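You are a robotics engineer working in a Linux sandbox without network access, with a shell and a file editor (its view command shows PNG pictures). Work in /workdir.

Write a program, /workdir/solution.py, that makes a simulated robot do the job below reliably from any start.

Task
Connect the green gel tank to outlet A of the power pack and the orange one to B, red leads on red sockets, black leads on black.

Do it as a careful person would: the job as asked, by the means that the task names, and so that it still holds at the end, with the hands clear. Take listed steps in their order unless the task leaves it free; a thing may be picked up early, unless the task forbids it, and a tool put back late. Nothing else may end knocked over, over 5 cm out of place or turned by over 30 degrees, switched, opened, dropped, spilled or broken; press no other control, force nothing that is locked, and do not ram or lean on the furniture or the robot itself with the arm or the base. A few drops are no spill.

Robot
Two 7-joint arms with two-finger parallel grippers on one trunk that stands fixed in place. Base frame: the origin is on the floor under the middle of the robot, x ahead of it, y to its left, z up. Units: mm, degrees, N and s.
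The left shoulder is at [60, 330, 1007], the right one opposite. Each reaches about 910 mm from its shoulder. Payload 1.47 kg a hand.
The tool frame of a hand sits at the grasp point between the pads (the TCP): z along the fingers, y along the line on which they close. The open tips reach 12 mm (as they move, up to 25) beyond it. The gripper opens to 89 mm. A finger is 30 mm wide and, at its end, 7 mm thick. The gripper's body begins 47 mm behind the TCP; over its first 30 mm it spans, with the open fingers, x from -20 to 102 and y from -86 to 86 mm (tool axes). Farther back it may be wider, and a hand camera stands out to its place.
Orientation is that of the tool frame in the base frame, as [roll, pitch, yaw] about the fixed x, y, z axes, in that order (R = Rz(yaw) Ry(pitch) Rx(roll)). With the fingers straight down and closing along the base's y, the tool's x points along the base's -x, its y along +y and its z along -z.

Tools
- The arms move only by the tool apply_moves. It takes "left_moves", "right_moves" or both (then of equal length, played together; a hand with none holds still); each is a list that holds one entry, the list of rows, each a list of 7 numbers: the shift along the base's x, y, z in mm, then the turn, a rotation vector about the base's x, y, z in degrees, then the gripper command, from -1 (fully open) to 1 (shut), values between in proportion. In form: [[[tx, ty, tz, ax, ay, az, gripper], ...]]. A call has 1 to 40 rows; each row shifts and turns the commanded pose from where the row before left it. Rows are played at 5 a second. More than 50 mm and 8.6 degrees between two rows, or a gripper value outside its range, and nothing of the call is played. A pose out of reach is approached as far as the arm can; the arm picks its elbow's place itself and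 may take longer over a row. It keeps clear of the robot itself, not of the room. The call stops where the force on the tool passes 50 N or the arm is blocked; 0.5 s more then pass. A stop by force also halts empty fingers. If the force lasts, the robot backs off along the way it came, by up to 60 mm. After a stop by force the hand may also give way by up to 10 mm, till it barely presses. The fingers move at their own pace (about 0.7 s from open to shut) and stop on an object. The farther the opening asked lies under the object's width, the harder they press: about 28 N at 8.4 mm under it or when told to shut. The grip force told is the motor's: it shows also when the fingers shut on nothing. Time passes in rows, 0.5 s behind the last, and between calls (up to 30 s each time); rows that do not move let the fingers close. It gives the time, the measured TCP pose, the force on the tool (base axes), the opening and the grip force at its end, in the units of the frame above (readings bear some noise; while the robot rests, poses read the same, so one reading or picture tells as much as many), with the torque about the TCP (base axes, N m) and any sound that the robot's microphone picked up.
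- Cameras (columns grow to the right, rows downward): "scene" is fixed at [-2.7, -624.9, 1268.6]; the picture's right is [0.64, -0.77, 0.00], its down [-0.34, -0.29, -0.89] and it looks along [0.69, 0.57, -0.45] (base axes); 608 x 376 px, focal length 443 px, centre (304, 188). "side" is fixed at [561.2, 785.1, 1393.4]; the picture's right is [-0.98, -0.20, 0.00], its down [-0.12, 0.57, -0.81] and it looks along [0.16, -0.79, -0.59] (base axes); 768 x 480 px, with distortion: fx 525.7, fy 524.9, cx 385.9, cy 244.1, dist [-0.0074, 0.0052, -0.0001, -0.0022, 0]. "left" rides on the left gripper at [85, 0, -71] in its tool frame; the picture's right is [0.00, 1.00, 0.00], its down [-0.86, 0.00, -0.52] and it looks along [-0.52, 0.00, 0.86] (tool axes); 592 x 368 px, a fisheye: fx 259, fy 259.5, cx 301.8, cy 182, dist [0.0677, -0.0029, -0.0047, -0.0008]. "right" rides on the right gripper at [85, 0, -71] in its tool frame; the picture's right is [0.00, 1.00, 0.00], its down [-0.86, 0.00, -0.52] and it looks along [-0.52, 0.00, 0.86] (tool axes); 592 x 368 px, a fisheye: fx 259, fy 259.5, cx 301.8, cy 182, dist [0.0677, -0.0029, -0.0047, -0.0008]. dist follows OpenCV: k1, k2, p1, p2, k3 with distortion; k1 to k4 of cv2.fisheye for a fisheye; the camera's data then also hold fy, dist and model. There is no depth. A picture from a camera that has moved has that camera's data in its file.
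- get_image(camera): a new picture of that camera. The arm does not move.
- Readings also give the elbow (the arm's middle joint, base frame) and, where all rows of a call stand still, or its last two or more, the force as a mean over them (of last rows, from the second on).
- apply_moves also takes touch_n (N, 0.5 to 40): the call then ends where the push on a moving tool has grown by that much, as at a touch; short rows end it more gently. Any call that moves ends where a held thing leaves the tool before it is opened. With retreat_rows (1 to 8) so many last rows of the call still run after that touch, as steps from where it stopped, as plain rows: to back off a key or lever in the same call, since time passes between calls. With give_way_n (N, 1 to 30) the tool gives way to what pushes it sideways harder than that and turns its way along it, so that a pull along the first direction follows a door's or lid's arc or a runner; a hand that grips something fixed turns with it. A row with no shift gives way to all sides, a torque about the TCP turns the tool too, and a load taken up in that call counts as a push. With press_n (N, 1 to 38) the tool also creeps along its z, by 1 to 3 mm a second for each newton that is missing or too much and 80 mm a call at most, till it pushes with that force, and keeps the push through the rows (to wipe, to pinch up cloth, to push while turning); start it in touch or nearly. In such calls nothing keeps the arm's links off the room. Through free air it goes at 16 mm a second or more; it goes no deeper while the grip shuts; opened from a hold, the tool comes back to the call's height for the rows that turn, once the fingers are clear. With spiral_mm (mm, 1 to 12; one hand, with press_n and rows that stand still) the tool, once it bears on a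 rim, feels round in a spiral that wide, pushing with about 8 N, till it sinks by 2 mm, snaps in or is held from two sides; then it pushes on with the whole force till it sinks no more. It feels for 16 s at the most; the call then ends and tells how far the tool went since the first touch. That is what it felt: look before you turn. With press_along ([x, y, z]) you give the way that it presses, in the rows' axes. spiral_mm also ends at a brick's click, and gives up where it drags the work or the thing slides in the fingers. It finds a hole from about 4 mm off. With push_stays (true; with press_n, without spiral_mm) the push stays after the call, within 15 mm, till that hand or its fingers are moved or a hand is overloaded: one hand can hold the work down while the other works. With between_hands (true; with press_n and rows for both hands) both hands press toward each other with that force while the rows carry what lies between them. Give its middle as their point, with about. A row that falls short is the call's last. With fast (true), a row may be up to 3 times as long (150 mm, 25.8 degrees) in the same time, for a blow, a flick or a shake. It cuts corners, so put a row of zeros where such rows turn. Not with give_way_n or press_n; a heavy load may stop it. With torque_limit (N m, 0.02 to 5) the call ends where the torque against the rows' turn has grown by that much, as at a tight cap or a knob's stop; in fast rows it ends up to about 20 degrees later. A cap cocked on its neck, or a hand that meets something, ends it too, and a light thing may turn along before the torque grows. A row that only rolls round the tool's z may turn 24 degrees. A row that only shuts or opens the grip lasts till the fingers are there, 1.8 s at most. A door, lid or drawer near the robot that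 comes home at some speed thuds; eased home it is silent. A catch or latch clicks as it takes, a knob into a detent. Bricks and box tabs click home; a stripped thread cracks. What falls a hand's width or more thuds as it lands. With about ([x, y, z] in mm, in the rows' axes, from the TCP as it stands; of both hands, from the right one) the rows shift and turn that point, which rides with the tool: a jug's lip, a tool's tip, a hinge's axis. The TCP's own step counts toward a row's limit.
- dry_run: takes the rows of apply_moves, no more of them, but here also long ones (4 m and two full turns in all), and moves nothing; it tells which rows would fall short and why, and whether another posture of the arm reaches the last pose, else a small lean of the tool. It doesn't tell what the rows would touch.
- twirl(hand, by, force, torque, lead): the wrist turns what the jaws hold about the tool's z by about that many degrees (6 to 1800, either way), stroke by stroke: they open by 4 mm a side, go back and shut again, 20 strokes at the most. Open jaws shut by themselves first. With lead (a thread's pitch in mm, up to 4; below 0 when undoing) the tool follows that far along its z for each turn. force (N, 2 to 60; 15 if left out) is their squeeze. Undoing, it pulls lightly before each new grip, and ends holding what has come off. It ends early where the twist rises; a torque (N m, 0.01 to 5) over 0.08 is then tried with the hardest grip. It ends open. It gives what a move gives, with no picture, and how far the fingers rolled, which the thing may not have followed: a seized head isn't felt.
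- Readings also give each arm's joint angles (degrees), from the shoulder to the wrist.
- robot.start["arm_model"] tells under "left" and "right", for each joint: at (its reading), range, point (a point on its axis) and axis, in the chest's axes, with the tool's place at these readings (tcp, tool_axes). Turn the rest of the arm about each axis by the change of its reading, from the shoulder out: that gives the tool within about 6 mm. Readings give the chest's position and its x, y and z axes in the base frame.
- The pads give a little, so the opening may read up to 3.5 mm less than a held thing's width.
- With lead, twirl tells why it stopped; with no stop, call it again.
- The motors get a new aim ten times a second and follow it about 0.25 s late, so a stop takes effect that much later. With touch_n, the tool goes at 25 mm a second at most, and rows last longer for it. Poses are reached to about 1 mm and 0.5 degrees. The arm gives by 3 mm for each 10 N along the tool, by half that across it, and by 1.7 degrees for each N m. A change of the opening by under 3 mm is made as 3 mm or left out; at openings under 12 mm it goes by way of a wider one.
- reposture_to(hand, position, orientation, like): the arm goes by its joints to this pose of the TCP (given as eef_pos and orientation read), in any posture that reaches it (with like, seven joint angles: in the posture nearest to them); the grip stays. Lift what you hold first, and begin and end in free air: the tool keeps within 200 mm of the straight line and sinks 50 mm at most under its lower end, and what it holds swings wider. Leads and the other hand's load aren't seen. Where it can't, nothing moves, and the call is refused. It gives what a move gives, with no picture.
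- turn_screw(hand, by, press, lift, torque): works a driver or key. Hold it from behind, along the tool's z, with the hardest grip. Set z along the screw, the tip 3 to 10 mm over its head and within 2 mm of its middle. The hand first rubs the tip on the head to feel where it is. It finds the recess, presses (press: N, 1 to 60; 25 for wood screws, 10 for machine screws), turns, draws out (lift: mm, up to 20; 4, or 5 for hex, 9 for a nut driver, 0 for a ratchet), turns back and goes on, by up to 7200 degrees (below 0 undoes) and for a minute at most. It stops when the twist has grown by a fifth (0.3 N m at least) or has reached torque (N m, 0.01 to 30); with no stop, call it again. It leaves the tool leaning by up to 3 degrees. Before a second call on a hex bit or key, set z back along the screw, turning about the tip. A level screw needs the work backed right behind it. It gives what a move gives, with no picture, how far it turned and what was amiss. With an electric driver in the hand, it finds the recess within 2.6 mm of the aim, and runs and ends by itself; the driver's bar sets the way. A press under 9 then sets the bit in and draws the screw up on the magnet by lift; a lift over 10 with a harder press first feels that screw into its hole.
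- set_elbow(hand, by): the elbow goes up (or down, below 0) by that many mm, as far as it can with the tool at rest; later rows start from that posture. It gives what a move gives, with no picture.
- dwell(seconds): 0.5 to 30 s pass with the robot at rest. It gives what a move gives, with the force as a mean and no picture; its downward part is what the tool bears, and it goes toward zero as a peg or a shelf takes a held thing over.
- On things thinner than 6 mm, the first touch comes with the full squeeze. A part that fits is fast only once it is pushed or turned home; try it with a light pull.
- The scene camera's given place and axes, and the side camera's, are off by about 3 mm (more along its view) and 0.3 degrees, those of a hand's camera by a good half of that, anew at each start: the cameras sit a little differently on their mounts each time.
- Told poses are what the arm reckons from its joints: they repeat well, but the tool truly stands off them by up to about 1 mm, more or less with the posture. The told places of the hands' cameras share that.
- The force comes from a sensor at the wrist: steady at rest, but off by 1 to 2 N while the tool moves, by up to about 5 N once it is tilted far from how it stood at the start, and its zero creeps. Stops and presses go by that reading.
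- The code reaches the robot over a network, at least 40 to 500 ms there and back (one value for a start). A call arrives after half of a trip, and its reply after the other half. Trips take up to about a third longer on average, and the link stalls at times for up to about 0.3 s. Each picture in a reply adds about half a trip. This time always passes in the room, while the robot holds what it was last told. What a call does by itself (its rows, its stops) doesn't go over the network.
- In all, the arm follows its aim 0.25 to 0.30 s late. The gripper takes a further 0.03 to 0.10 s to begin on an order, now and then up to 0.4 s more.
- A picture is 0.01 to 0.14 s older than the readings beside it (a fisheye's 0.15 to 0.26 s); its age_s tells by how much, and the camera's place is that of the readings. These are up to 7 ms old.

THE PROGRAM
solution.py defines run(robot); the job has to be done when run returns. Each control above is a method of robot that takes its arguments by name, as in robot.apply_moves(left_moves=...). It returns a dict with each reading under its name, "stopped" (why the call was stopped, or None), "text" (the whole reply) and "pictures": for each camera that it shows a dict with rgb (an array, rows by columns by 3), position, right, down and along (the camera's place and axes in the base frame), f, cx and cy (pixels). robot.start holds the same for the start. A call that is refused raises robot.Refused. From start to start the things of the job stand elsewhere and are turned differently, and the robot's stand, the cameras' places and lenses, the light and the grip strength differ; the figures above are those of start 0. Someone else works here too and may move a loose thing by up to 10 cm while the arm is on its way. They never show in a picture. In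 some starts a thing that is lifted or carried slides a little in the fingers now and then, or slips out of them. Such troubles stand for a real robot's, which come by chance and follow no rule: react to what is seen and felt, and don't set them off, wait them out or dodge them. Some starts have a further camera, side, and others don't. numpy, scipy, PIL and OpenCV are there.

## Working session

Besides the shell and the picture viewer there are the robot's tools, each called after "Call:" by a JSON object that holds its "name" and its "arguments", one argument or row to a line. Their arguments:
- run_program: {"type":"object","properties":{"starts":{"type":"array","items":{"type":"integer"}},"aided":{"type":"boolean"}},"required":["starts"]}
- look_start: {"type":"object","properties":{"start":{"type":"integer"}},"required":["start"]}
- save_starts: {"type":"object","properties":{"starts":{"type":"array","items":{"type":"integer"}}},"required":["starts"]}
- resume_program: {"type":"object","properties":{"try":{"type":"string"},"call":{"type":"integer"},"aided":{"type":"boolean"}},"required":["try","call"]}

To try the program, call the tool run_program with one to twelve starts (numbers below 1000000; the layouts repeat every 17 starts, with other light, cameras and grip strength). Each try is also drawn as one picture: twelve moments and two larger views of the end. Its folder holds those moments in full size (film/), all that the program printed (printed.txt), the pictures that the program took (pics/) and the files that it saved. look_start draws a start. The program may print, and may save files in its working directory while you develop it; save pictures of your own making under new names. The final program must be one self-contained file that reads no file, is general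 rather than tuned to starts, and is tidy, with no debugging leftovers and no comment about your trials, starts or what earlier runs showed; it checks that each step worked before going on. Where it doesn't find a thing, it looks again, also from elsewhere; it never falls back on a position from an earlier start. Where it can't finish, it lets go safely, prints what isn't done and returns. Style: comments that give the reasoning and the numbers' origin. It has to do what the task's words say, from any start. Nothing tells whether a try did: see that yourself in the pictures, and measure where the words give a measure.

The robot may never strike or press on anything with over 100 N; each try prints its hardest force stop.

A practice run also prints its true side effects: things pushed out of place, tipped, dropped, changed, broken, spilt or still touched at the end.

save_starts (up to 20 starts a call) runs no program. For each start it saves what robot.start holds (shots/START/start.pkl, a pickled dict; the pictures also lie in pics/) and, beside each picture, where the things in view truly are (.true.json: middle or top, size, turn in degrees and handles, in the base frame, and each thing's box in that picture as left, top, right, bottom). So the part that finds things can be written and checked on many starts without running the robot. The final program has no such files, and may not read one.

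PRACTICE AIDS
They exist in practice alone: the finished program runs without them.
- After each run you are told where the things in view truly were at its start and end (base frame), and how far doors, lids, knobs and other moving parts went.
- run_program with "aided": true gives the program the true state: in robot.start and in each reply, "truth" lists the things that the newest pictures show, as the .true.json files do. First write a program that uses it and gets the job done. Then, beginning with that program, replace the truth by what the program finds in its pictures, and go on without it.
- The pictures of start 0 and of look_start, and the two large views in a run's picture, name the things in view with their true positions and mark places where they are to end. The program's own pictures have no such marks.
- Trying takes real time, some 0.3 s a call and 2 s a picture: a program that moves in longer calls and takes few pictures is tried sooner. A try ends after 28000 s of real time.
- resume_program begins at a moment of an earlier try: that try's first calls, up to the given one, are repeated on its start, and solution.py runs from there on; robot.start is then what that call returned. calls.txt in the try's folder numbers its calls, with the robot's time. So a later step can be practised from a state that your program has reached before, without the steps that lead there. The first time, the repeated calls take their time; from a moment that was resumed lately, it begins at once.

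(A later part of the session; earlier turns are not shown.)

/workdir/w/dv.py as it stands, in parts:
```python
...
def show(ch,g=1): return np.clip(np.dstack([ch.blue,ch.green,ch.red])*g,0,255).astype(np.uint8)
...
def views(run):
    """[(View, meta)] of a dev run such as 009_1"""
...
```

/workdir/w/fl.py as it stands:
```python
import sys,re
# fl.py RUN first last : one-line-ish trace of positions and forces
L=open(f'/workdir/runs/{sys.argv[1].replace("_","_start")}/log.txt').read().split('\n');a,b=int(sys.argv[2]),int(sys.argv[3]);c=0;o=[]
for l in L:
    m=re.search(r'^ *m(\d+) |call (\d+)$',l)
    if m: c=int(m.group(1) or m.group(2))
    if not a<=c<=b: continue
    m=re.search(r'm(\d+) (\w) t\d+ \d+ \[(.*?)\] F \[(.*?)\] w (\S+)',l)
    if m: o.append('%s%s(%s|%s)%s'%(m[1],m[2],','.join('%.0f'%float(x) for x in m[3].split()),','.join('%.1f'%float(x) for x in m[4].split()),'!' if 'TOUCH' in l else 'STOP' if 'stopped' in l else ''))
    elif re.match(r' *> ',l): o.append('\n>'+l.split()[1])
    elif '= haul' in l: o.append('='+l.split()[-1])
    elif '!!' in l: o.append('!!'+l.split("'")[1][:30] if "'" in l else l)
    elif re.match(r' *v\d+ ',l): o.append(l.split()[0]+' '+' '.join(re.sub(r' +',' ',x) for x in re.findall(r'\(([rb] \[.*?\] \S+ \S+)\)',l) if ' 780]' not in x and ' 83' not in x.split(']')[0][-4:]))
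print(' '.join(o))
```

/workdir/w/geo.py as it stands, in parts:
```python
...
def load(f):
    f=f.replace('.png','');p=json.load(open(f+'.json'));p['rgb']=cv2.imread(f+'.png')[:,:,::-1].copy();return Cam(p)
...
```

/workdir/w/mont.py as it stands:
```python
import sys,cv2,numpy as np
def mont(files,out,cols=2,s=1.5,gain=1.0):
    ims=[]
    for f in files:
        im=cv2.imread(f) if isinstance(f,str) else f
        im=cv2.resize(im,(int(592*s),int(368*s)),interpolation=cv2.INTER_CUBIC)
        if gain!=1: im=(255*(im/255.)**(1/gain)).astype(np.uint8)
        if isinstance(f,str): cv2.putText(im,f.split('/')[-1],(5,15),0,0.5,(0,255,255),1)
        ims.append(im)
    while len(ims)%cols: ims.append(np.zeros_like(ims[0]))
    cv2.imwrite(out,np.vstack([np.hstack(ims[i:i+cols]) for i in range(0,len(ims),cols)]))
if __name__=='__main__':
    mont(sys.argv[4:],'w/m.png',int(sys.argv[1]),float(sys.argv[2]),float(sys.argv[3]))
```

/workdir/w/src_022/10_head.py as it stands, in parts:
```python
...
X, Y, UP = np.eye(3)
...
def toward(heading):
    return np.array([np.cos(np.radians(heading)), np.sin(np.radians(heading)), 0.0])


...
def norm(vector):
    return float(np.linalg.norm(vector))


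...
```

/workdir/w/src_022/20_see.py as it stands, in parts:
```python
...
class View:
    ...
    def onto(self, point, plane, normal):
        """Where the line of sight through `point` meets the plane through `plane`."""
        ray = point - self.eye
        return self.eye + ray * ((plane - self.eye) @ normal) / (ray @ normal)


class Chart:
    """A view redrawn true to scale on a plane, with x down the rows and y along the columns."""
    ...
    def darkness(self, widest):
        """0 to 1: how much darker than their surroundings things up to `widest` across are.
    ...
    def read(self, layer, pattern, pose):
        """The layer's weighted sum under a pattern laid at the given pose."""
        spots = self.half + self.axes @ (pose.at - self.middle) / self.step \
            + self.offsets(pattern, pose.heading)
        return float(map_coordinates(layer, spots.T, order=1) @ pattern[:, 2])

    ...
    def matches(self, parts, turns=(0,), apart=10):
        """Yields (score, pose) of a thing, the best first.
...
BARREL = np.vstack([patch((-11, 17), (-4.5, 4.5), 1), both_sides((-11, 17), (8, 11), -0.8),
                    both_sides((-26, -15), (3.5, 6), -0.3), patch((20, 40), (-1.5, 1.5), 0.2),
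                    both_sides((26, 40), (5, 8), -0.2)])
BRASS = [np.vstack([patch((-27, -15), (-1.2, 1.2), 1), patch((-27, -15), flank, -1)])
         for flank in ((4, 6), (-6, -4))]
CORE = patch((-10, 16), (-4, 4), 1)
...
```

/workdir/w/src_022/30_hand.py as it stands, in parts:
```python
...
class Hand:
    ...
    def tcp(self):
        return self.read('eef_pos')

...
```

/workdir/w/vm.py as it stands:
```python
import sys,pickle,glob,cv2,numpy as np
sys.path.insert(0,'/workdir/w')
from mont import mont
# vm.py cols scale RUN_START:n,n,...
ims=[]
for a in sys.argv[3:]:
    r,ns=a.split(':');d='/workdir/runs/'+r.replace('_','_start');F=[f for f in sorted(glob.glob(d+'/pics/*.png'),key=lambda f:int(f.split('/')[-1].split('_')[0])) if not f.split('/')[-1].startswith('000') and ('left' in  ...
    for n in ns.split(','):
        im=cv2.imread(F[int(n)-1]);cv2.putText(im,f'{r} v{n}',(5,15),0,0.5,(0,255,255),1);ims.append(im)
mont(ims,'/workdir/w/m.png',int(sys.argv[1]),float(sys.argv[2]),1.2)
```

View /workdir/runs/022_start68002/film.png

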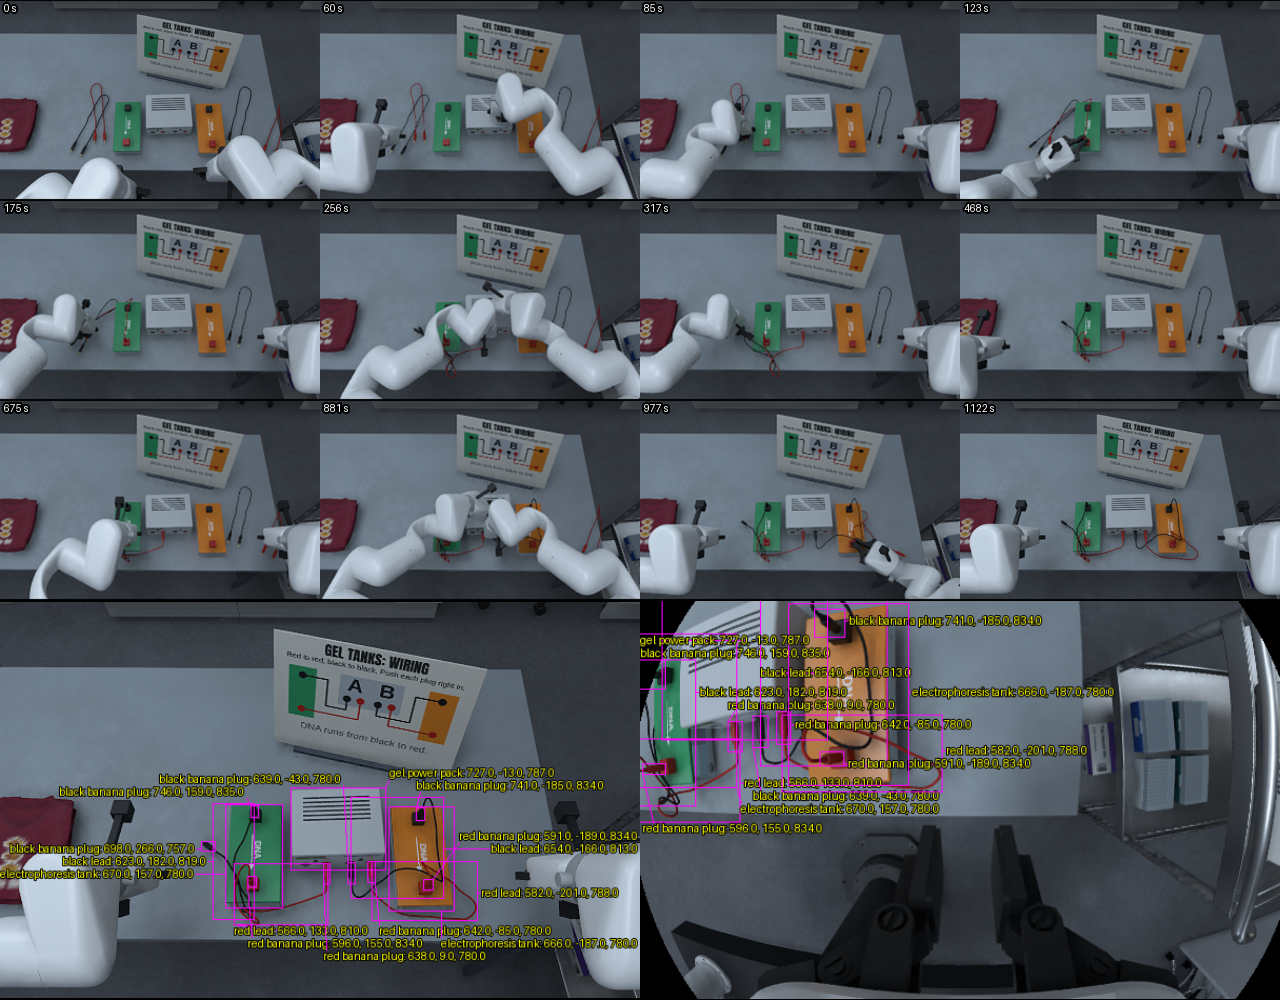

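```bash
cd /workdir && grep -n "^ *v[0-9]* left\|> connect\|!! \|= fit_plug\|> recover" runs/022_start68002/log.txt | sed -n 1,70p | cut -c1-210
```

```text
5:v1 left (r [637 260 746] -83 90) (r [636 300 746] -87 90) (b [575 343 746] -112 90) (b [593 387 746] -110 90)
46:v3 left (r [637 260 746] -83 90) (r [636 300 746] -87 90) (b [575 343 746] -112 90) (b [593 387 746] -110 90)
56:v5 left (r [637 260 746] -83 90) (r [636 300 746] -87 90) (b [575 343 746] -112 90) (b [593 387 746] -110 90)
104:  v8 left (r [637 260 746] -83 90) (r [636 300 746] -87 90) (b [575 343 746] -112 90) (b [593 387 746] -110 90)
110: > connect left (green red False) call 22
112:   v9 left (r [637 260 746] -83 90) (r [636 300 746] -87 90) (b [575 343 746] -112 90) (b [593 387 746] -110 90)
120:    v10 left (r [637 260 746] -83 90) (r [636 300 746] -87 90) (b [575 343 746] -112 90) (b [593 387 746] -110 90)
123:    v11 left (r [637 260 746] -83 90) (r [636 300 746] -87 90) (b [575 343 746] -112 90) (b [593 387 746] -110 90)
124:    = fit_plug (v10 v11) ([636.3 258.2 746.5] 5.99 red 0.93 0.00 0) -> ([634.5 258. 742.1] 5.97 red 0.93 0.00 -2.81)
134:    v12 left (r [652 263 785] -84 90) (r [636 301 746] -86 88) (b [576 345 746] -112 90) (b [594 389 746] -110 90)
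145:    v13 left (r [584 285 899] -93 71) (r [627 305 746] -72 90) (b [575 355 746] 60 92) (b [601 395 746] 55 90)
160:   v14 left (r [597 160 873] -154 1) (r [617 321 746] -95 89) (b [574 355 747] 60 93) (b [601 394 746] 47 90)
165:   v15 left (r [597 153 875] -154 1) (r [617 321 746] -95 89) (b [574 355 747] 60 93) (b [601 394 746] 47 90)
196: > connect left (green red True) call 66
198:   v16 left (r [596 155 834] -155 1) (r [617 321 746] -95 89) (b [574 355 747] 60 93) (b [601 394 746] 47 90)
206:    v17 left (r [596 155 834] -155 1) (r [617 321 746] -95 89) (b [574 355 747] 60 93) (b [601 394 746] 47 90)
209:    v18 left (r [596 155 834] -155 1) (r [617 321 746] -95 89) (b [574 355 747] 60 93) (b [601 394 746] 47 90)
210:    = fit_plug (v17 v18) ([615.8 321.3 746.5] -4.61 red 0.79 0.15 0) -> ([615. 321.3 743.6] -4.59 red 0.79 0.15 -3.61)
223:    v19 left (r [596 155 834] -155 0) (r [632 321 786] -94 90) (b [583 353 747] 69 84) (b [611 390 748] 55 79)
248:   v21 left (r [596 155 834] -154 0) (r [599  8 782] 93 90) (b [667 297 750] -36 73) (b [667 277 755] -131 62) (b [ 640 -276 746] -109 90) (b [ 625 -318 746] -109 90)
290: > connect left (green black False) call 122
292:   v22 left (r [596 155 834] -154 0) (r [638  9 780] 93 90) (b [665 295 750] -34 73) (b [667 277 754] -101 63)
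300:    v23 left (r [596 155 834] -154 0) (r [638  9 780] 93 90) (b [665 295 750] -34 73) (b [667 277 754] -101 63)
303:    v24 left (r [596 155 834] -154 0) (r [638  9 780] 93 90) (b [665 295 750] -34 73) (b [667 277 754] -101 63)
304:    = fit_plug (v23 v24) ([666. 296.8 746.5] -125.67 black 0.72 0.30 0) -> ([666.5 297.5 743.1] -125.63 black 0.72 0.30 1.68)
321:    v25 left (r [596 155 834] -154 0) (r [638  9 780] 93 90) (b [651 277 790] -34 74) (b [663 262 762] -120 43)
325:   !! pick_up Trouble('the plug sits badly in the fingers') at 141 
326:  > recover left black call 141
332:    v26 left (r [596 155 834] -154 0) (r [638  9 780] 92 90) (b [556 307 936] 93 54) (b [675 286 761] 166 44)
347:   v27 left (r [596 155 834] -153 0) (r [638  9 780] 92 90) (b [619 324 746] 95 90) (b [688 285 751] 151 70)
355:    v28 left (r [596 155 834] -153 0) (r [638  9 780] 92 90) (b [619 324 746] 95 90) (b [688 285 751] 151 70)
358:    v29 left (r [596 155 834] -153 0) (b [619 324 746] 95 90) (b [688 285 751] 151 70)
359:    = fit_plug (v28 v29) ([617.6 322.3 746.5] 3.57 black 0.99 0.00 0) -> ([615.9 322.2 742.1] 3.56 black 0.99 0.00 -3.07)
369:    v30 left (r [596 155 834] -153 0) (r [638  9 780] 92 90) (b [634 323 786] 93 90) (b [688 286 752] 151 69)
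380:    v31 left (r [596 155 834] -153 0) (r [638  9 780] 92 90) (b [734 287 898] 63 70) (b [710 291 758] 165 54)
397:   v32 left (r [596 155 834] -153 0) (r [638  9 780] 92 90) (b [745 161 873] -28 1) (b [702 265 758] 159 53)
402:   v33 left (r [596 155 834] -153 0) (r [638  9 780] 92 90) (b [747 156 871] -28 1) (b [702 265 758] 159 53)
434: > connect left (green black True) call 200
436:   v34 left (r [596 155 834] -153 0) (r [638  9 780] 92 90) (b [746 159 835] -29 0) (b [698 266 757] 157 56)
443:   v35 left (r [596 155 834] -153 0) (b [746 159 835] -29 0) (b [698 266 757] 157 56)
450:   v36 left (r [596 155 834] -153 0) (b [746 159 835] -29 0) (b [698 266 757] 157 56)
458:    v37 left (r [596 155 834] -153 0) (r [638  9 780] 92 90) (b [746 159 835] -29 0) (b [698 266 757] 157 56)
460:    !! close_look Trouble('the plug is not where it was seen') at 207 
461:  > recover left black call 207
467:   v38 left (r [596 155 834] -153 0) (r [638  9 780] 92 90) (b [746 159 835] -29 0) (b [698 266 757] 157 56)
476:    v39 left (r [596 155 834] -153 0) (r [638  9 780] 92 90) (b [746 159 835] -29 0) (b [698 266 757] 157 56)
478:    !! close_look Trouble('the plug is not where it was seen') at 212 
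479:  > recover left black call 212
485:   v40 left (r [596 155 834] -153 0) (r [638  9 780] 92 90) (b [746 159 835] -29 0) (b [698 266 757] 157 56)
492:   v41 left (r [596 155 834] -153 0) (b [746 159 835] -29 0) (b [698 266 757] 157 56)
499:   v42 left (r [596 155 834] -153 0) (b [746 159 835] -29 0) (b [698 266 757] 157 56)
508:    v43 left (r [596 155 834] -153 0) (r [638  9 780] 92 90) (b [746 159 835] -29 0) (b [698 266 757] 157 56)
510:    !! close_look Trouble('the plug is not where it was seen') at 221 
511:  > recover left black call 221
517:   v44 left (r [596 155 834] -153 0) (r [638  9 780] 92 90) (b [746 159 835] -29 0) (b [698 266 757] 157 56)
524:   v45 left (r [596 155 834] -153 0) (b [746 159 835] -29 0) (b [698 266 757] 157 56)
531:   v46 left (r [596 155 834] -153 0) (b [746 159 835] -29 0) (b [698 266 757] 157 56)
538:   v47 left (r [596 155 834] -153 0) (r [638  9 780] 92 90) (b [746 159 835] -29 0) (b [698 266 757] 157 56)
544:   !! spot_plug Trouble('no free black plug was found') at 230 
545:  > recover left black call 230
550: > connect left (green black True) call 232
552:   v48 left (r [596 155 834] -153 0) (r [638  9 780] 92 90) (b [746 159 835] -29 0) (b [698 266 757] 157 56)
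561:    v49 left (r [596 155 834] -153 0) (r [638  9 780] 92 90) (b [746 159 835] -29 0) (b [698 266 757] 157 56)
564:    v50 left (r [596 155 834] -153 0) (r [638  9 780] 92 90) (b [746 159 835] -29 0) (b [698 266 757] 157 56)
566:    !! close_look Trouble('the plug is not where it was seen') at 237 
567:  > recover left black call 237
573:   v51 left (r [596 155 834] -153 0) (r [638  9 780] 92 90) (b [746 159 835] -29 0) (b [698 266 757] 157 56)
580:   v52 left (r [596 155 834] -153 0) (b [746 159 835] -29 0) (b [698 266 757] 157 56)
588:    v53 left (r [596 155 834] -153 0) (r [638  9 780] 92 90) (b [746 159 835] -29 0) (b [698 266 757] 157 56)
590:    !! close_look Trouble('the plug is not where it was seen') at 244 
```

```bash
cd /workdir && python3 w/vm.py 2 1.0 022_68002:9,16,22,23,27,34,37,35
```

```text
(no output)
```

View /workdir/w/m.png

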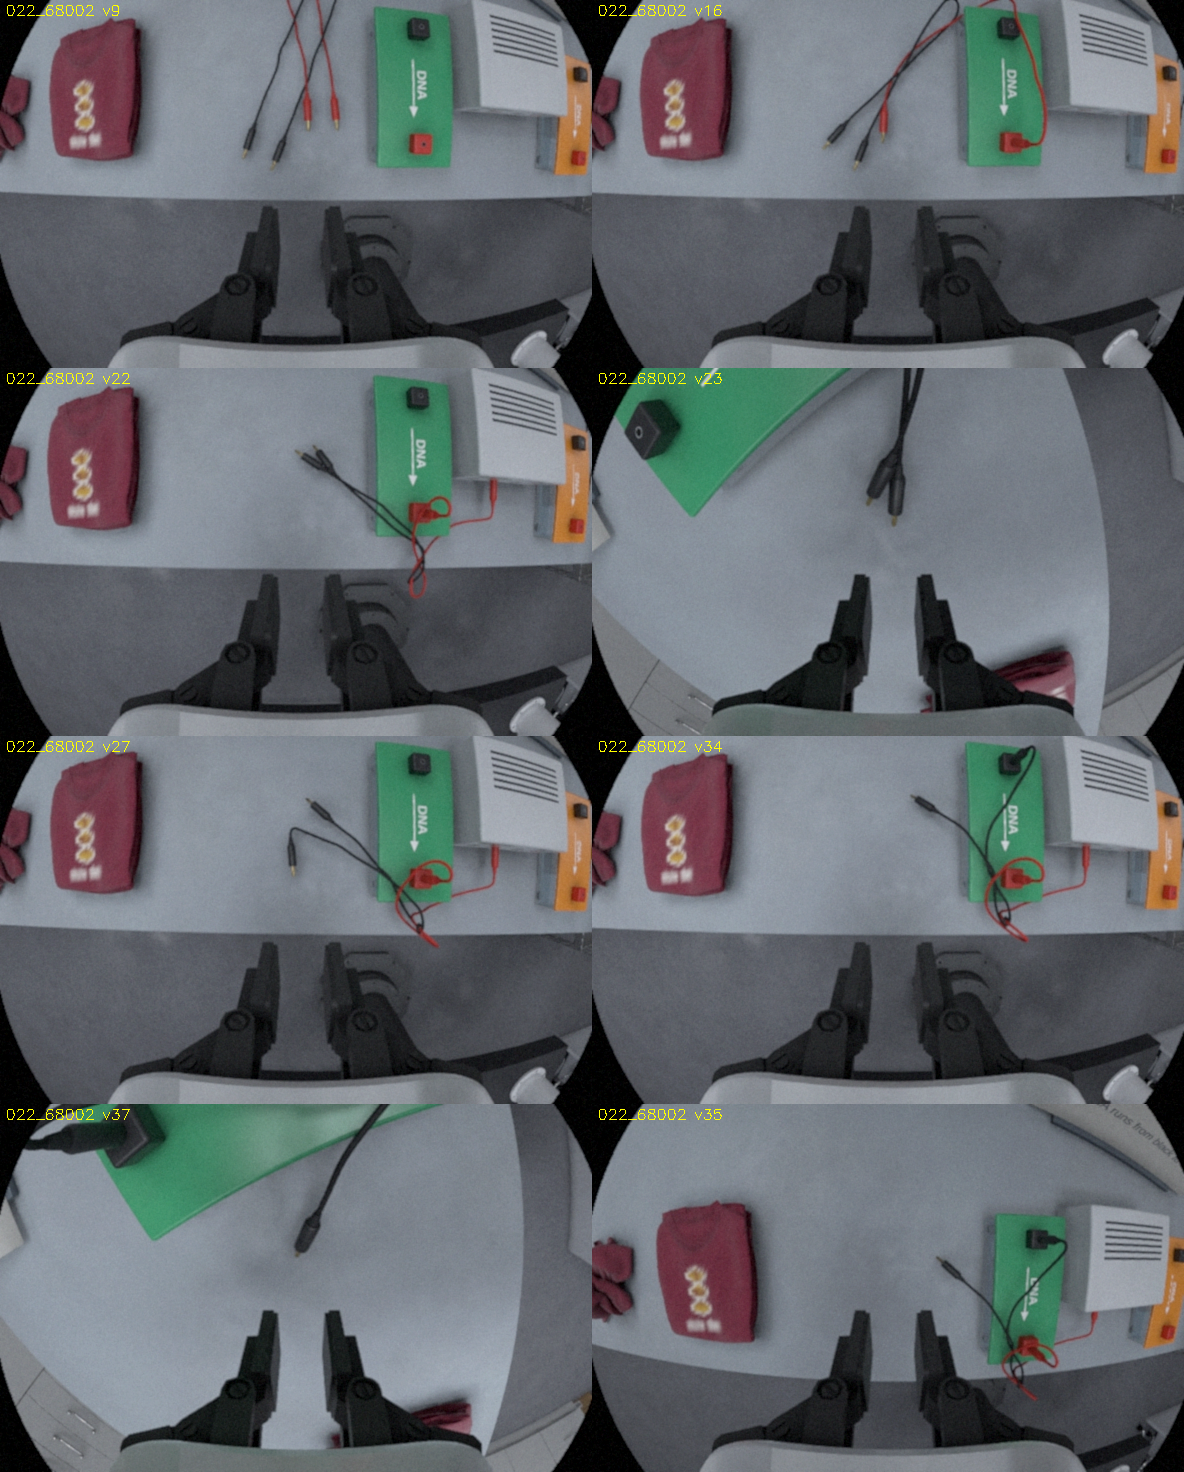

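```bash
cd /workdir && python3 w/fl.py 022_68013 300 440 | cut -c1-700; grep -n "fit_plug" runs/022_start68013/log.txt | tail -6 | cut -c1-200
```

```text
300r(743,-209,861|0.0,0.7,0.0) 301r(744,-208,855|3.3,2.2,-0.4)! 
>push_home 302r(744,-208,853|1.2,1.5,3.6) 303r(745,-208,850|-0.2,0.7,3.5) 304r(745,-208,849|-0.4,0.7,4.2) 305r(744,-208,849|-0.2,0.1,4.9) 306r(744,-208,848|-0.8,0.7,7.5) 307r(745,-208,848|-1.1,0.7,8.1) 308r(744,-208,845|-1.2,-0.1,10.0) 309r(744,-208,842|2.5,1.4,10.1) 310r(745,-208,843|-0.3,0.4,-1.8) 311r(744,-208,842|-1.5,0.6,-1.6) 312r(745,-209,842|-0.2,0.8,0.0) 
>withdraw 313r(719,-246,846|0.2,0.7,-0.1) 314r(673,-311,910|0.3,0.8,0.2) =True 315r(556,-338,1030|-0.3,0.7,-0.1) 
>connect 
>spot_plug v45 b [ 659 -361 746] -87 90 r [ 569 -359 746] -97 90 r [ 564 -403 746] -96 90 
>pick_up 
>close_look 317r(639,-362,861|-0.1,0.1,0.0) v46 b [ 659 -361 746] -87 90 r [ 569 -359 746] -97 90 r [ 564 -403 746] -96 90 319r(616,-490,841|-0.1,0.6,-0.3) v47 b [ 659 -361 746] -87 90 r [ 569 -359 746] -97 90 r [ 564 -403 746] -96 90 
>grasp 
>straddle 321r(695,-372,840|0.0,0.2,-0.4) !!a pose is out of reach 
>recover 
>lay_out 
>let_go 322r(666,-369,886|0.0,0.1,-0.2) 323r(556,-338,1031|0.0,0.5,0.0) 
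>spot_plug v48 b [ 659 -361 746] -87 90 r [ 569 -359 746] -97 90 r [ 564 -403 746] -96 90 
>pick_up 
>close_look 325r(639,-364,861|0.0,-0.2,-0.2) v49 b [ 659 -361 746] -87 90 r [ 569 -359 746] -97 90 r [ 564 -403 746] -96 90 327r(617,-490,841|-0.2,0.3,-0.1) v50 b [ 659 -361 746] -87 90 r [ 569 -359 746] -97 90 r [ 564 -403 746] -96 90 329r(622,-455,841|-0.2,0.0,-0.1) v51 b [ 659 -361 746] -87 90 r [ 569 -359 746] -97 90 r [ 564 -403 746] -96 90 
>grasp 
>straddle 331r(668,-360,840|-0.3,0.2,-0.1) 332r(668,-362,795|-0.1,0.2,-0.1) 333r(668,-361,778|0.0,0.6,-0.2) 334r(668,-361,768|-0.1,0.2,0.5)! 335r(668,-361,768|0.0,0.5,-0.3) 336r(668,-361,769|0.1,0.5,-0.1) 337r(668,-361,768|-0.2,0.5,0.7)! 338r(668,-361,768|0.0,0.4,0.1) 339r(682,-360,808|-0.2,0.4,-0.3) v52 b [ 673 -361 786] -91 91 r [ 569 -358 746] -99 90 r [ 564 -403 746] -96 90 
>lift_off 341r(713,-360,850|-0.1,0.3,-0.2) =True 
>carry_to_pack 342r(797,-318,930|-0.1,0.7,-0.1) 
>hoist 343r(819,-316,940|0.1,0.7,-0.4) 344r(817,-316,1110|-0.2,0.5,-0.3) =True 345r(603,-287,1080|-0.1,0.1,-0.2) =True 346r(603,-288,1059|0.2,0.0,-0.2) 347r(560,-40,928|0.1,0.2,-0.2) =True 
>approach v53 b [569 -41 902] -6 96 349r(564,-40,928|-0.1,0.4,-0.3) 350r(564,-39,805|0.0,0.1,-0.4) 351r(584,-40,805|-0.3,0.3,0.0) v54 b [594 -40 779] -2 96 r [ 569 -358 746] -99 90 r [ 564 -403 746] -96 90 
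>enter 353r(603,-38,804|-0.3,0.1,-0.3) 354r(615,-39,805|0.1,0.3,-0.1)! 355r(606,-44,804|0.0,0.3,-0.5) 356r(610,-45,803|-0.1,0.3,-0.2) 357r(612,-45,803|-0.2,0.3,-0.1) 358r(620,-44,804|-0.2,0.3,-0.2) 
>hold_pack 359l(743,-13,891|0.1,2.1,0.0) 360l(742,-13,862|-0.1,2.4,0.7)! 361l(742,-13,862|4.4,1.5,11.4) 362l(742,-13,862|9.1,1.3,22.7) 363l(742,-13,862|9.0,1.3,22.7) 
>push_home 364r(624,-45,806|-0.1,0.5,-0.2) 365r(630,-46,807|-0.3,0.3,-0.1) 366r(633,-47,808|-0.3,0.0,-0.2) 367r(637,-48,808|-2.8,0.2,-0.3) 368r(636,-47,808|-0.4,0.3,-0.3) 369r(636,-47,808|-0.3,0.2,-0.3) 
>release_pack 370l(742,-14,862|-0.1,2.6,0.8) 371l(743,-14,863|-0.1,2.1,0.0) 372l(550,303,1030|-0.2,0.6,-0.2) 373r(590,-46,808|0.0,0.4,-0.1) 374r(590,-44,804|-0.1,0.4,-0.3) v55 b [610 -11 748] 2 98 r [ 569 -358 746] -99 90 r [ 564 -403 746] -96 90 
>recover 
>lay_out 
>let_go 376r(590,-44,804|0.1,0.5,-0.4) 377r(590,-44,853|-0.1,0.0,0.0) 378r(552,-336,1030|-0.4,0.4,-0.2) 
>spot_plug v56 r [ 569 -358 746] -99 90 r [ 564 -403 746] -96 90 380r(691,-377,1029|0.2,0.3,-0.4) v57 r [ 569 -358 746] -99 90 r [ 564 -403 746] -96 90 382r(520,-436,1031|0.0,0.4,-0.3) v58 r [ 569 -358 746] -99 90 r [ 564 -403 746] -96 90 384r(561,-166,1030|-0.1,0.3,-0.3) v59 b [610 -11 748] 2 98 r [ 569 -358 746] -99 90 r [ 564 -403 746] -96 90 
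>pick_up 
>close_look 386r(610,16,860|-0.3,0.6,0.0) v60 b [610 -11 748] 2 98 r [ 569 -358 746] -99 90 388r(479,1,842|-0.3,0.3,-0.4) v61 b [610 -11 748] 2 98 r [ 569 -358 746] -99 90 
>grasp 
>straddle 390r(587,-39,841|0.0,0.5,-0.1) 391r(598,-30,799|-0.3,0.5,-0.2) 392r(602,-27,784|-0.5,0.4,-0.4) 393r(604,-25,774|-0.7,0.5,0.3)! 394r(604,-24,776|-1.9,0.9,-0.3) 395r(604,-26,776|-0.4,0.5,-0.1) 396r(606,-24,770|-0.3,0.6,0.4)! 397r(606,-24,770|-0.2,0.7,0.0) 398r(597,-46,805|-0.1,0.6,-0.4) v62 b [602 -33 783] 1 98 r [ 569 -358 746] -99 90 r [ 564 -403 746] -96 90 
>lift_off 400r(626,-47,912|0.1,0.5,-0.3) =True 
>carry_to_pack 401r(797,-319,930|-0.3,0.9,-0.6) 
>hoist 402r(816,-316,940|-0.3,0.5,-0.5) 403r(816,-316,1111|-0.3,0.6,-0.5) =True 404r(602,-288,1080|-0.2,0.5,-0.8) =True 405r(602,-286,1061|0.3,0.4,-0.5) 406r(565,-42,929|0.0,0.2,-0.7) =True 
>approach 407l(556,301,1031|-0.2,0.8,-0.2) v63 b [574 -43 904] -91 88 409r(570,-39,930|-0.1,0.4,-0.4) 410r(570,-39,805|-0.2,0.7,-0.2) 411r(590,-40,805|-0.2,0.5,-0.2) v64 r [ 569 -358 746] -99 90 r [ 564 -403 746] -96 90 
>enter 413r(606,-38,806|-0.3,0.6,-0.5) 414r(615,-38,806|-0.6,0.5,-0.3)! 415r(606,-44,807|-0.1,0.8,-0.4) 416r(609,-45,806|-0.1,0.6,-0.3) 417r(613,-44,806|-0.2,0.7,-0.4) 418r(619,-44,806|-1.8,2.9,-0.7) 
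>hold_pack 419l(743,-13,892|0.5,2.1,0.1) 420l(743,-13,862|0.3,2.2,0.6)! 421l(742,-12,862|4.8,1.6,11.7) 422l(742,-13,862|7.8,3.5,24.1) 423l(742,-13,862|7.8,2.8,23.1) 
>push_home 424r(621,-44,807|-5.5,-0.1,1.0) 425r(623,-44,806|-2.3,2.7,-3.1) 426r(625,-44,806|-9.7,-0.4,1.3) 427r(626,-44,806|-11.3,1.2,-1.3) 428r(626,-44,806|-14.9,-0.9,1.0) 429r(626,-44,806|-15.8,1.2,-0.1) 430r(630,-44,806|-13.5,1.7,-1.9) 431r(630,-44,806|-1.0,2.2,-1.0) 432r(630,-44,806|1.6,-0.1,-0.9) 433r(629,-44,806|-0.1,0.2,-0.2) 
>release_pack 434l(742,-13,862|0.3,2.2,0.4) 435l(742,-12,862|0.5,2.2,0.0) 436l(551,303,1030|0.1,0.7,-0.2) 
>withdraw 437r(625,-44,851|0.1,0.5,-0.4) 438r(626,-44,940|0.1,0.3,-0.3) =True 439r(550,-337,1029|-0.1,0.8,-0.2) 
>connect 
>spot_plug v65 r [ 569 -358 746] -99 90 r [ 564 -403 746] -96 90
636:    = fit_plug (v46 v47) ([ 660. -364.8 746.1] -8.19 black 0.71 0.11 0) -> ([ 661.3 -361.  742.3] 2.83 black 0.71 0.11 -20.65)
660:    = fit_plug (v49 v50) ([ 659.6 -364.7 746.1] -7.77 black 0.73 0.12 0) -> None
663:    = fit_plug (v49 v51) ([ 659.6 -364.7 746.1] -7.77 black 0.73 0.12 0) -> ([ 661.8 -361.2 748.2] 1.79 black 0.73 0.12 -0.33)
775:    = fit_plug (v60 v61) ([611.3 -11.7 746.1] -84.68 black 0.88 0.00 0) -> ([611.3 -13.4 748.6] -85.22 black 0.88 0.00 -10.33)
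869:    = fit_plug (v66 v67) ([ 569.6 -358.1 746.1] -10.42 red 1.00 0.00 0) -> ([ 571.3 -358.4 746.7] -10.44 red 1.00 0.00 -3.35)
953:    = fit_plug (v72 v73) ([ 561.1 -415.5 746.1] 32.53 red 1.00 0.00 0) -> ([ 562. -414.9 746.5] 32.55 red 1.00 0.00 -3.63)
```

```bash
cd /workdir && cat w/dv.py; sed -n 436,460p runs/022_start68002/log.txt | cut -c1-330
```

```text
import sys,pickle,glob,numpy as np,cv2,time
exec(open('/workdir/src/10_head.py').read()+open('/workdir/src/20_see.py').read())
def mount_of(s,h):
    p=s['pictures'][h];R=Rotation.from_euler('xyz',s[h+'_orientation'],degrees=True).as_matrix()
    return R.T@(p['position']-np.array(s[h+'_eef_pos'])),R.T@np.column_stack([p[k] for k in('right','down','along')])
def view(f,w):
    r=pickle.load(open(f,'rb'));h=list(r['pictures'])[0];st=int(f.split('_start')[1].split('/')[0])%17
    return View(r['pictures'][h],mount_of(pickle.load(open(f'/workdir/shots/{st}/start.pkl','rb')),h),np.zeros(3),w),r['truth']
def show(ch,g=1): return np.clip(np.dstack([ch.blue,ch.green,ch.red])*g,0,255).astype(np.uint8)
import json
def views(run):
    """[(View, meta)] of a dev run such as 009_1"""
    d='/workdir/runs/'+run.replace('_','_start');M=pickle.load(open(d+'/views.pkl','rb'))
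    F=[f for f in sorted(glob.glob(d+'/pics/*.png'),key=lambda f:int(f.split('/')[-1].split('_')[0])) if not f.split('/')[-1].startswith('000') and ('left' in f or 'right' in f)]
    F=F[len(F)-len(M):]
    def get(n):
        m=M[n-1];f=F[n-1];p=json.load(open(f[:-4]+'.json'));p['rgb']=cv2.imread(f)[:,:,::-1]
        return View(p,m['mount'],m['shift'],m['width']),m
    return get,M
   v34 left (r [596 155 834] -153 0) (r [638  9 780] 92 90) (b [746 159 835] -29 0) (b [698 266 757] 157 56)
   = find_tank v34 green [670. 159.7 802.5] (230 180) -> (0.52 ([668.3 157.9 802.5] -178.69))
   = find_pack v34 [724.4 -12.8 834.5] (190 200) -> (0.42 ([724.1 -12.7 834.5] 2.25))
   = find_plugs v34 [669.4 307.2 746.5] (260 330) -> (([590.4 101.2 746.5] 90.00 red 0.70 0.20 0) ([605.9 163. 746.5] 10.03 black 0.56 0.03 0) ([597.7 108.5 746.5] -122.97 red 0.45 0.21 0))
   = find_plugs v34 [669.4 307.2 808.5] (260 330) -> (([590.8 138.5 808.5] 95.74 red 0.64 0.27 0))
   = find_plugs v34 [669.4 307.2 840.5] (260 330) -> (([596.6 157.2 840.5] 83.16 red 0.64 0.26 0) ([599.9 182.9 840.5] 136.06 red 0.41 0.45 0))
   m202 l t459 5 [ 689.1 347. 1030.2] F [ 0.1 -0.4 0. ] w 22.0 J [ 0 15 -2 95 2 50 -3]   
   v35 left (r [596 155 834] -153 0) (b [746 159 835] -29 0) (b [698 266 757] 157 56)
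   = find_tank v35 green [668.3 157.9 802.5] (230 180) -> (0.55 ([670.3 159.4 802.5] -178.80))
   = find_pack v35 [724.1 -12.7 834.5] (190 200) -> (0.45 ([725.3 -12.4 834.5] 2.07))
   = find_plugs v35 [809. 347.2 746.5] (260 330) -> (([554.6 100.2 746.5] -128.89 red 0.50 0.08 0) ([572.9 131.2 746.5] 4.82 red 0.46 0.13 0) ([574.7 151.1 746.5] 32.91 black 0.41 0.05 0))
   = find_plugs v35 [809. 347.2 808.5] (260 330) -> (([581.2 136.4 808.5] 60.76 red 0.65 0.23 0) ([599. 143.5 808.5] 66.69 red 0.50 0.45 0) ([571.6 124.7 808.5] -108.37 red 0.48 0.14 0) ([587.2 147.5 808.5] 71.55 red 0.47 0.42 0) ([588.5 173.8 808.5] -45.87 red 0.46 0.41 0))
   = find_plugs v35 [809. 347.2 840.5] (260 330) -> (([597.9 158.4 840.5] 60.20 red 0.54 0.27 0) ([613.6 163.5 840.5] 66.21 red 0.52 0.45 0) ([607.8 190.6 840.5] -40.76 red 0.48 0.48 0) ([603.2 168.2 840.5] 69.58 red 0.45 0.45 0))
   m204 l t468 6 [ 519.4 407.2 1030.8] F [ 0.4 -0.4 0. ] w 22.0 J [ -4 -17 -6 130  2 47 -12]   
   v36 left (r [596 155 834] -153 0) (b [746 159 835] -29 0) (b [698 266 757] 157 56)
   = find_tank v36 green [670.3 159.4 802.5] (230 180) -> (0.51 ([670.8 160.1 802.5] -179.18))
   = find_pack v36 [725.3 -12.4 834.5] (190 200) -> (0.10 ([723.5 -11.5 834.5] 2.24))
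   = find_plugs v36 [639.5 406.8 746.5] (260 330) -> (([596.8 87.8 746.5] 107.20 red 0.55 0.34 0) ([610.3 141.3 746.5] 9.20 black 0.52 0.15 0) ([700. 260. 746.5] -113.85 black 0.47 0.07 0) ([612.9 109.8 746.5] 127.51 red 0.44 0.43 0) ([582. 134.5 746.5] -39.14 black 0.43 0.40 0))
  < spot_plug ([700. 260. 746.5] -113.85 black 0.47 0.07 0)
  > pick_up left ([700. 260. 746.5] -113.85 black 0.47 0.07 0) call 205
   > close_look left ([700. 260. 746.5] -113.85 black 0.47 0.07 0) call 205
    m206 l t476 18 [710.2 283.5 860.6] F [ 0. -0.3 -0.1] w 22.0 J [  3  42  2  74  -2  64 -109]   
    v37 left (r [596 155 834] -153 0) (r [638  9 780] 92 90) (b [746 159 835] -29 0) (b [698 266 757] 157 56)
    = find_plugs v37 [700. 260. 746.5] (130 130) -> ()
    !! close_look Trouble('the plug is not where it was seen') at 207 
```

```bash
cd /workdir && cat > /tmp/t1.py <<'E'
import sys; sys.path.insert(0,'/workdir/w')
exec(open('/workdir/w/dv.py').read())
get,M=views('022_68002')
ims=[]
for n in (34,35,36,37,41,42,46,47):
    v,m=get(n)
    c=np.array([698,266,757.]); mid=v.onto(c,np.array([0,0,746.]),UP)
    chart=Chart(v,mid,(50,50),1)
    dark = np.clip((chart.darkness(35) - 0.2) / 0.3, 0, 1)
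    yellow = np.minimum(chart.red, chart.green) - chart.blue
    brass = np.clip(yellow / cv2.blur(chart.green, (25, 25)), 0, 0.25) * chart.seen * 6
    ax=np.cos(np.radians(34))*toward(247)+np.sin(np.radians(34))*UP
    a,b=(v.onto(c+s*ax,mid,UP) for s in(-29,29))
    out=f'v{n} eye {v.eye.round()} k={norm(a-b)/58:.2f} '
    for k in (1,0.8,0.65,0.5):
        S=np.array([k,1,1])
        parts=[(dark,BARREL*S)]*2+[(brass,p*S) for p in BRASS]
        s,p=next(chart.matches(parts,range(-180,180,10),apart=11))
        out+=f'| {k}: {s:.2f} '+' '.join('%.2f'%chart.read(*q,p) for q in parts[1:])+f' d{norm(p.at-mid):.0f} '
    print(out)
    ims.append(np.vstack([cv2.resize(show(chart,1.3),None,fx=1.5,fy=1.5),cv2.resize(np.dstack([np.uint8(np.clip(x*170,0,255)) for x in (dark,brass,brass)]),None,fx=1.5,fy=1.5)]))
cv2.imwrite('/workdir/w/m.png',np.hstack(ims))
E
python3 /tmp/t1.py
```

```text
v34 eye [ 605.  307. 1127.] k=0.87 | 1: 0.25 1.11 0.24 0.23 d2 | 0.8: 0.30 1.13 0.30 0.29 d0 | 0.65: 0.33 1.09 0.35 0.32 d3 | 0.5: 0.37 1.06 0.38 0.35 d6 
v35 eye [ 744.  347. 1127.] k=1.00 | 1: 0.38 1.17 0.36 0.39 d1 | 0.8: 0.40 1.19 0.40 0.42 d3 | 0.65: 0.44 1.13 0.43 0.44 d7 | 0.5: 0.45 1.11 0.44 0.45 d9 
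v36 eye [ 575.  406. 1127.] k=1.02 | 1: 0.46 0.89 0.40 0.49 d2 | 0.8: 0.50 0.88 0.45 0.55 d2 | 0.65: 0.56 0.81 0.49 0.59 d5 | 0.5: 0.60 0.83 0.54 0.62 d7 
v37 eye [675. 206. 932.] k=0.67 | 1: 0.27 1.16 0.26 0.24 d1 | 0.8: 0.32 1.17 0.33 0.31 d2 | 0.65: 0.40 1.16 0.42 0.39 d3 | 0.5: 0.51 1.09 0.52 0.50 d6 
v41 eye [ 744.  347. 1127.] k=1.00 | 1: 0.55 1.17 0.53 0.55 d1 | 0.8: 0.58 1.18 0.58 0.61 d3 | 0.65: 0.62 1.14 0.61 0.64 d6 | 0.5: 0.65 1.11 0.64 0.68 d8 
v42 eye [ 573.  407. 1127.] k=1.02 | 1: 0.46 0.98 0.43 0.47 d1 | 0.8: 0.53 0.97 0.51 0.56 d2 | 0.65: 0.57 0.90 0.55 0.61 d5 | 0.5: 0.59 0.91 0.58 0.63 d9 
v46 eye [ 574.  406. 1128.] k=1.02 | 1: 0.44 0.95 0.42 0.45 d2 | 0.8: 0.50 0.96 0.48 0.51 d2 | 0.65: 0.54 0.89 0.53 0.56 d5 | 0.5: 0.55 0.89 0.54 0.57 d8 
v47 eye [ 616.  137. 1127.] k=0.62 | 1: 0.08 1.12 0.05 0.06 d4 | 0.8: 0.09 1.17 0.07 0.08 d2 | 0.65: 0.12 1.18 0.09 0.11 d2 | 0.5: 0.14 1.12 0.11 0.15 d3 
```

View /workdir/w/m.png

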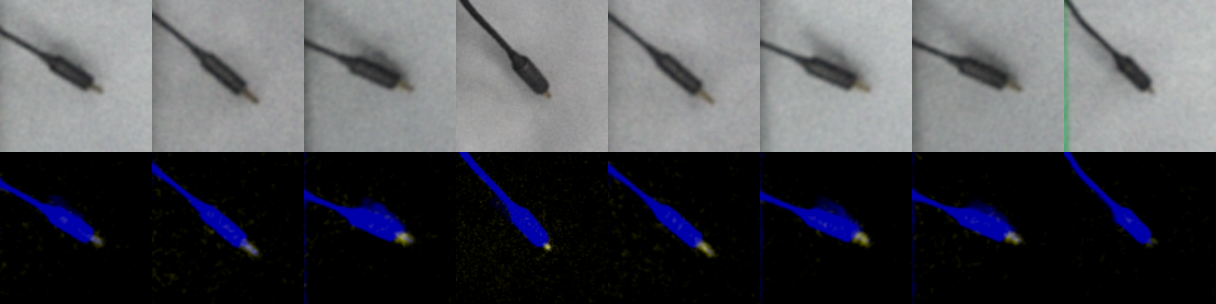

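```bash
cd /workdir && nproc && cat > /tmp/t2.py <<'E'
import sys; sys.path.insert(0,'/workdir/w')
exec(open('/workdir/w/dv.py').read())
from multiprocessing import Pool
def det(view, middle, half):
    chart = Chart(view, middle, half, 1)
    dark = np.clip((chart.darkness(35) - 0.2) / 0.3, 0, 1)
    yellow = np.minimum(chart.red, chart.green) - chart.blue
    brass = np.clip(yellow / cv2.blur(chart.green, (25, 25)), 0, 0.25) * chart.seen * 6
    parts = [(dark, BARREL)] * 2 + [(brass, pattern) for pattern in BRASS]
    out=[]
    for count,(score,pose) in enumerate(chart.matches(parts, range(-180, 180, 10), apart=11)):
        if score<0.15 or count==40: return out
        if chart.read(dark, CORE, pose) > 0.68 and all(norm(pose.at - p[1].at) > 9 for p in out):
            out.append((score,pose,chart.read(dark,BARREL,pose),count))
def job(run):
    cv2.setNumThreads(1)
    get,M=views(run); R=[]
    for m in M:
        v,_=get(m['n'])
        if m['n']<9 or v.tcp[2]<1000 or m['width']<20: continue
        P=[t for t in m['truth'] if 'plug' in t['name']]
        for s,p,b,c in det(v,np.array([v.tcp[0]+120,v.tcp[1],746.]),(260,330)):
            d=[(norm(v.onto(np.array(t['centre'],float),p.at,UP)-p.at),t['centre'][2]) for t in P] or [(999,0)]
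            d,z=min(d)
            R.append((run,m['n'],s,b,c,d,z,p.at[:2].round()))
    return R
runs=[d.split('/')[-1].replace('_start','_') for d in sorted(glob.glob('/workdir/runs/022_*'))]
with Pool(4) as p: R=sum(p.map(job,runs),[])
pickle.dump(R,open('/tmp/R.pkl','wb'))
for lo,hi in((.15,.2),(.2,.3),(.3,.4),(.4,.6),(.6,.9),(.9,9)):
    for bl,bh in((-1,.6),(.6,.8),(.8,.9),(.9,9)):
        S=[r for r in R if lo<=r[2]<hi and bl<=r[3]<bh]
        if S: print(lo,hi,'barrel',bl,bh,'free',sum(r[5]<12 and r[6]<775 for r in S),'seated',sum(r[5]<12 and r[6]>=775 for r in S),'false',sum(r[5]>=12 for r in S),'maxcount',max(r[4] for r in S))
E
time python3 /tmp/t2.py
```

```text
2
0.15 0.2 barrel -1 0.6 free 0 seated 18 false 208 maxcount 39
0.15 0.2 barrel 0.6 0.8 free 0 seated 7 false 77 maxcount 39
0.15 0.2 barrel 0.8 0.9 free 0 seated 2 false 11 maxcount 39
0.15 0.2 barrel 0.9 9 free 1 seated 2 false 7 maxcount 36
0.2 0.3 barrel -1 0.6 free 0 seated 50 false 310 maxcount 39
0.2 0.3 barrel 0.6 0.8 free 0 seated 8 false 127 maxcount 38
0.2 0.3 barrel 0.8 0.9 free 0 seated 3 false 4 maxcount 35
0.2 0.3 barrel 0.9 9 free 7 seated 3 false 5 maxcount 38
0.3 0.4 barrel -1 0.6 free 0 seated 57 false 164 maxcount 33
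0.3 0.4 barrel 0.6 0.8 free 0 seated 1 false 44 maxcount 26
0.3 0.4 barrel 0.8 0.9 free 0 seated 0 false 2 maxcount 19
0.3 0.4 barrel 0.9 9 free 10 seated 0 false 0 maxcount 16
0.4 0.6 barrel -1 0.6 free 0 seated 55 false 115 maxcount 21
0.4 0.6 barrel 0.6 0.8 free 0 seated 13 false 43 maxcount 15
0.4 0.6 barrel 0.8 0.9 free 2 seated 0 false 6 maxcount 5
0.4 0.6 barrel 0.9 9 free 9 seated 0 false 5 maxcount 7
0.6 0.9 barrel -1 0.6 free 0 seated 2 false 9 maxcount 5
0.6 0.9 barrel 0.6 0.8 free 7 seated 19 false 41 maxcount 5
0.6 0.9 barrel 0.8 0.9 free 1 seated 0 false 22 maxcount 4
0.6 0.9 barrel 0.9 9 free 35 seated 0 false 5 maxcount 4
0.9 9 barrel 0.9 9 free 355 seated 0 false 0 maxcount 3
real	5m14.239s
user	9m56.465s
sys	0m3.549s
```

```bash
cd /workdir && python3 -c "
import pickle
R=pickle.load(open('/tmp/R.pkl','rb'))
for r in R:
    if r[3]>0.88 and r[2]>0.2 and not(r[5]<12 and r[6]<775): print(r[0][4:],r[1],'%.2f %.2f'%r[2:4],int(r[5]),int(r[6]),r[7],end=' | ')
print()
for r in R:
    if r[5]<12 and r[6]<775 and (r[2]<0.6 or r[3]<0.85): print(r[0][4:],r[1],'%.2f %.2f'%r[2:4],int(r[6]),r[7],end=' | ')
"
```

```text
68000 59 0.24 0.98 5 836 [ 778. -162.] | 68002 16 0.22 0.89 175 834 [429. 170.] | 68002 20 0.65 0.90 262 746 [ 738. -653.] | 68002 27 0.21 0.92 173 834 [432. 172.] | 68002 55 0.51 0.94 51 834 [561. 147.] | 68002 62 0.65 0.91 262 746 [ 737. -653.] | 68002 63 0.69 0.90 262 746 [ 737. -653.] | 68002 69 0.70 0.89 262 746 [ 738. -653.] | 68002 73 0.23 0.95 6 835 [783. 117.] | 68002 75 0.70 0.90 262 746 [ 737. -653.] | 68002 81 0.71 0.91 304 746 [ 737. -654.] | 68004 20 0.71 0.89 272 746 [ 740. -655.] | 68004 35 0.74 0.91 275 746 [ 742. -657.] | 68004 35 0.22 1.18 251 746 [ 675. -664.] | 68004 36 0.73 0.91 274 746 [ 740. -658.] | 68004 42 0.71 0.88 273 746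 [ 740. -657.] | 68004 46 0.24 0.94 144 835 [436. 173.] | 68004 48 0.70 0.90 272 746 [ 742. -654.] | 68004 54 0.68 0.90 321 746 [ 741. -656.] | 68008 52 0.66 0.89 316 746 [ 734. -660.] | 68012 9 0.21 0.93 143 746 [432. 169.] | 68012 20 0.58 0.91 214 746 [ 734. -657.] | 68012 22 0.22 0.99 13 746 [611. 261.] | 68012 34 0.58 0.91 214 746 [ 732. -658.] | 68012 35 0.54 0.91 214 746 [ 732. -658.] | 68012 48 0.56 0.91 216 746 [ 734. -660.] | 68015 47 0.51 0.89 35 834 [568. 137.] | 68016 46 0.26 0.93 8 834 [ 791. -102.] | 
68000 9 0.76 0.76 746 [634. 292.] | 68000 59 0.59 1.12 746 [ 570. -416.] | 68002 22 0.45 0.81 754 [667. 274.] | 68002 27 0.34 1.17 751 [688. 283.] | 68002 34 0.25 1.12 757 [699. 263.] | 68002 35 0.38 1.17 757 [697. 263.] | 68002 36 0.47 0.89 757 [700. 260.] | 68002 38 0.39 1.11 757 [699. 262.] | 68002 40 0.31 1.12 757 [700. 263.] | 68002 41 0.53 1.17 757 [697. 263.] | 68002 42 0.46 0.97 757 [701. 261.] | 68002 44 0.37 1.11 757 [700. 263.] | 68002 45 0.53 1.17 757 [697. 262.] | 68002 46 0.44 0.95 757 [700. 261.] | 68002 48 0.37 1.11 757 [699. 263.] | 68002 51 0.29 1.14 757 [699. 263.] | 68002 52 0.40 1.17 757 [697. 263.] | 68002 54 0.28 1.13 757 [700. 263.] | 68002 55 0.39 1.17 757 [696. 263.] | 68002 56 0.37 0.94 757 [701. 260.] | 68002 58 0.28 1.11 757 [699. 263.] | 68002 59 0.45 1.17 757 [696. 263.] | 68002 60 0.40 0.93 757 [701. 260.] | 68002 73 0.30 1.12 757 [699. 262.] | 68002 85 0.34 1.13 757 [700. 263.] | 68004 48 0.27 1.00 746 [ 604. -422.] | 68004 48 0.22 1.00 746 [ 580. -383.] | 68007 34 0.18 0.97 746 [ 652. -369.] | 68008 52 0.20 1.01 746 [ 566. -390.] | 68013 20 0.70 0.70 746 [ 666. -359.] | 68013 34 0.71 0.71 746 [ 667. -359.] | 68013 37 0.71 0.69 746 [ 667. -359.] | 68013 38 0.71 0.69 746 [ 667. -359.] | 68013 45 0.73 0.74 746 [ 663. -361.] | 68013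 48 0.71 0.75 746 [ 664. -362.] | 68015 56 0.59 1.15 746 [ 645. -420.] | 
```

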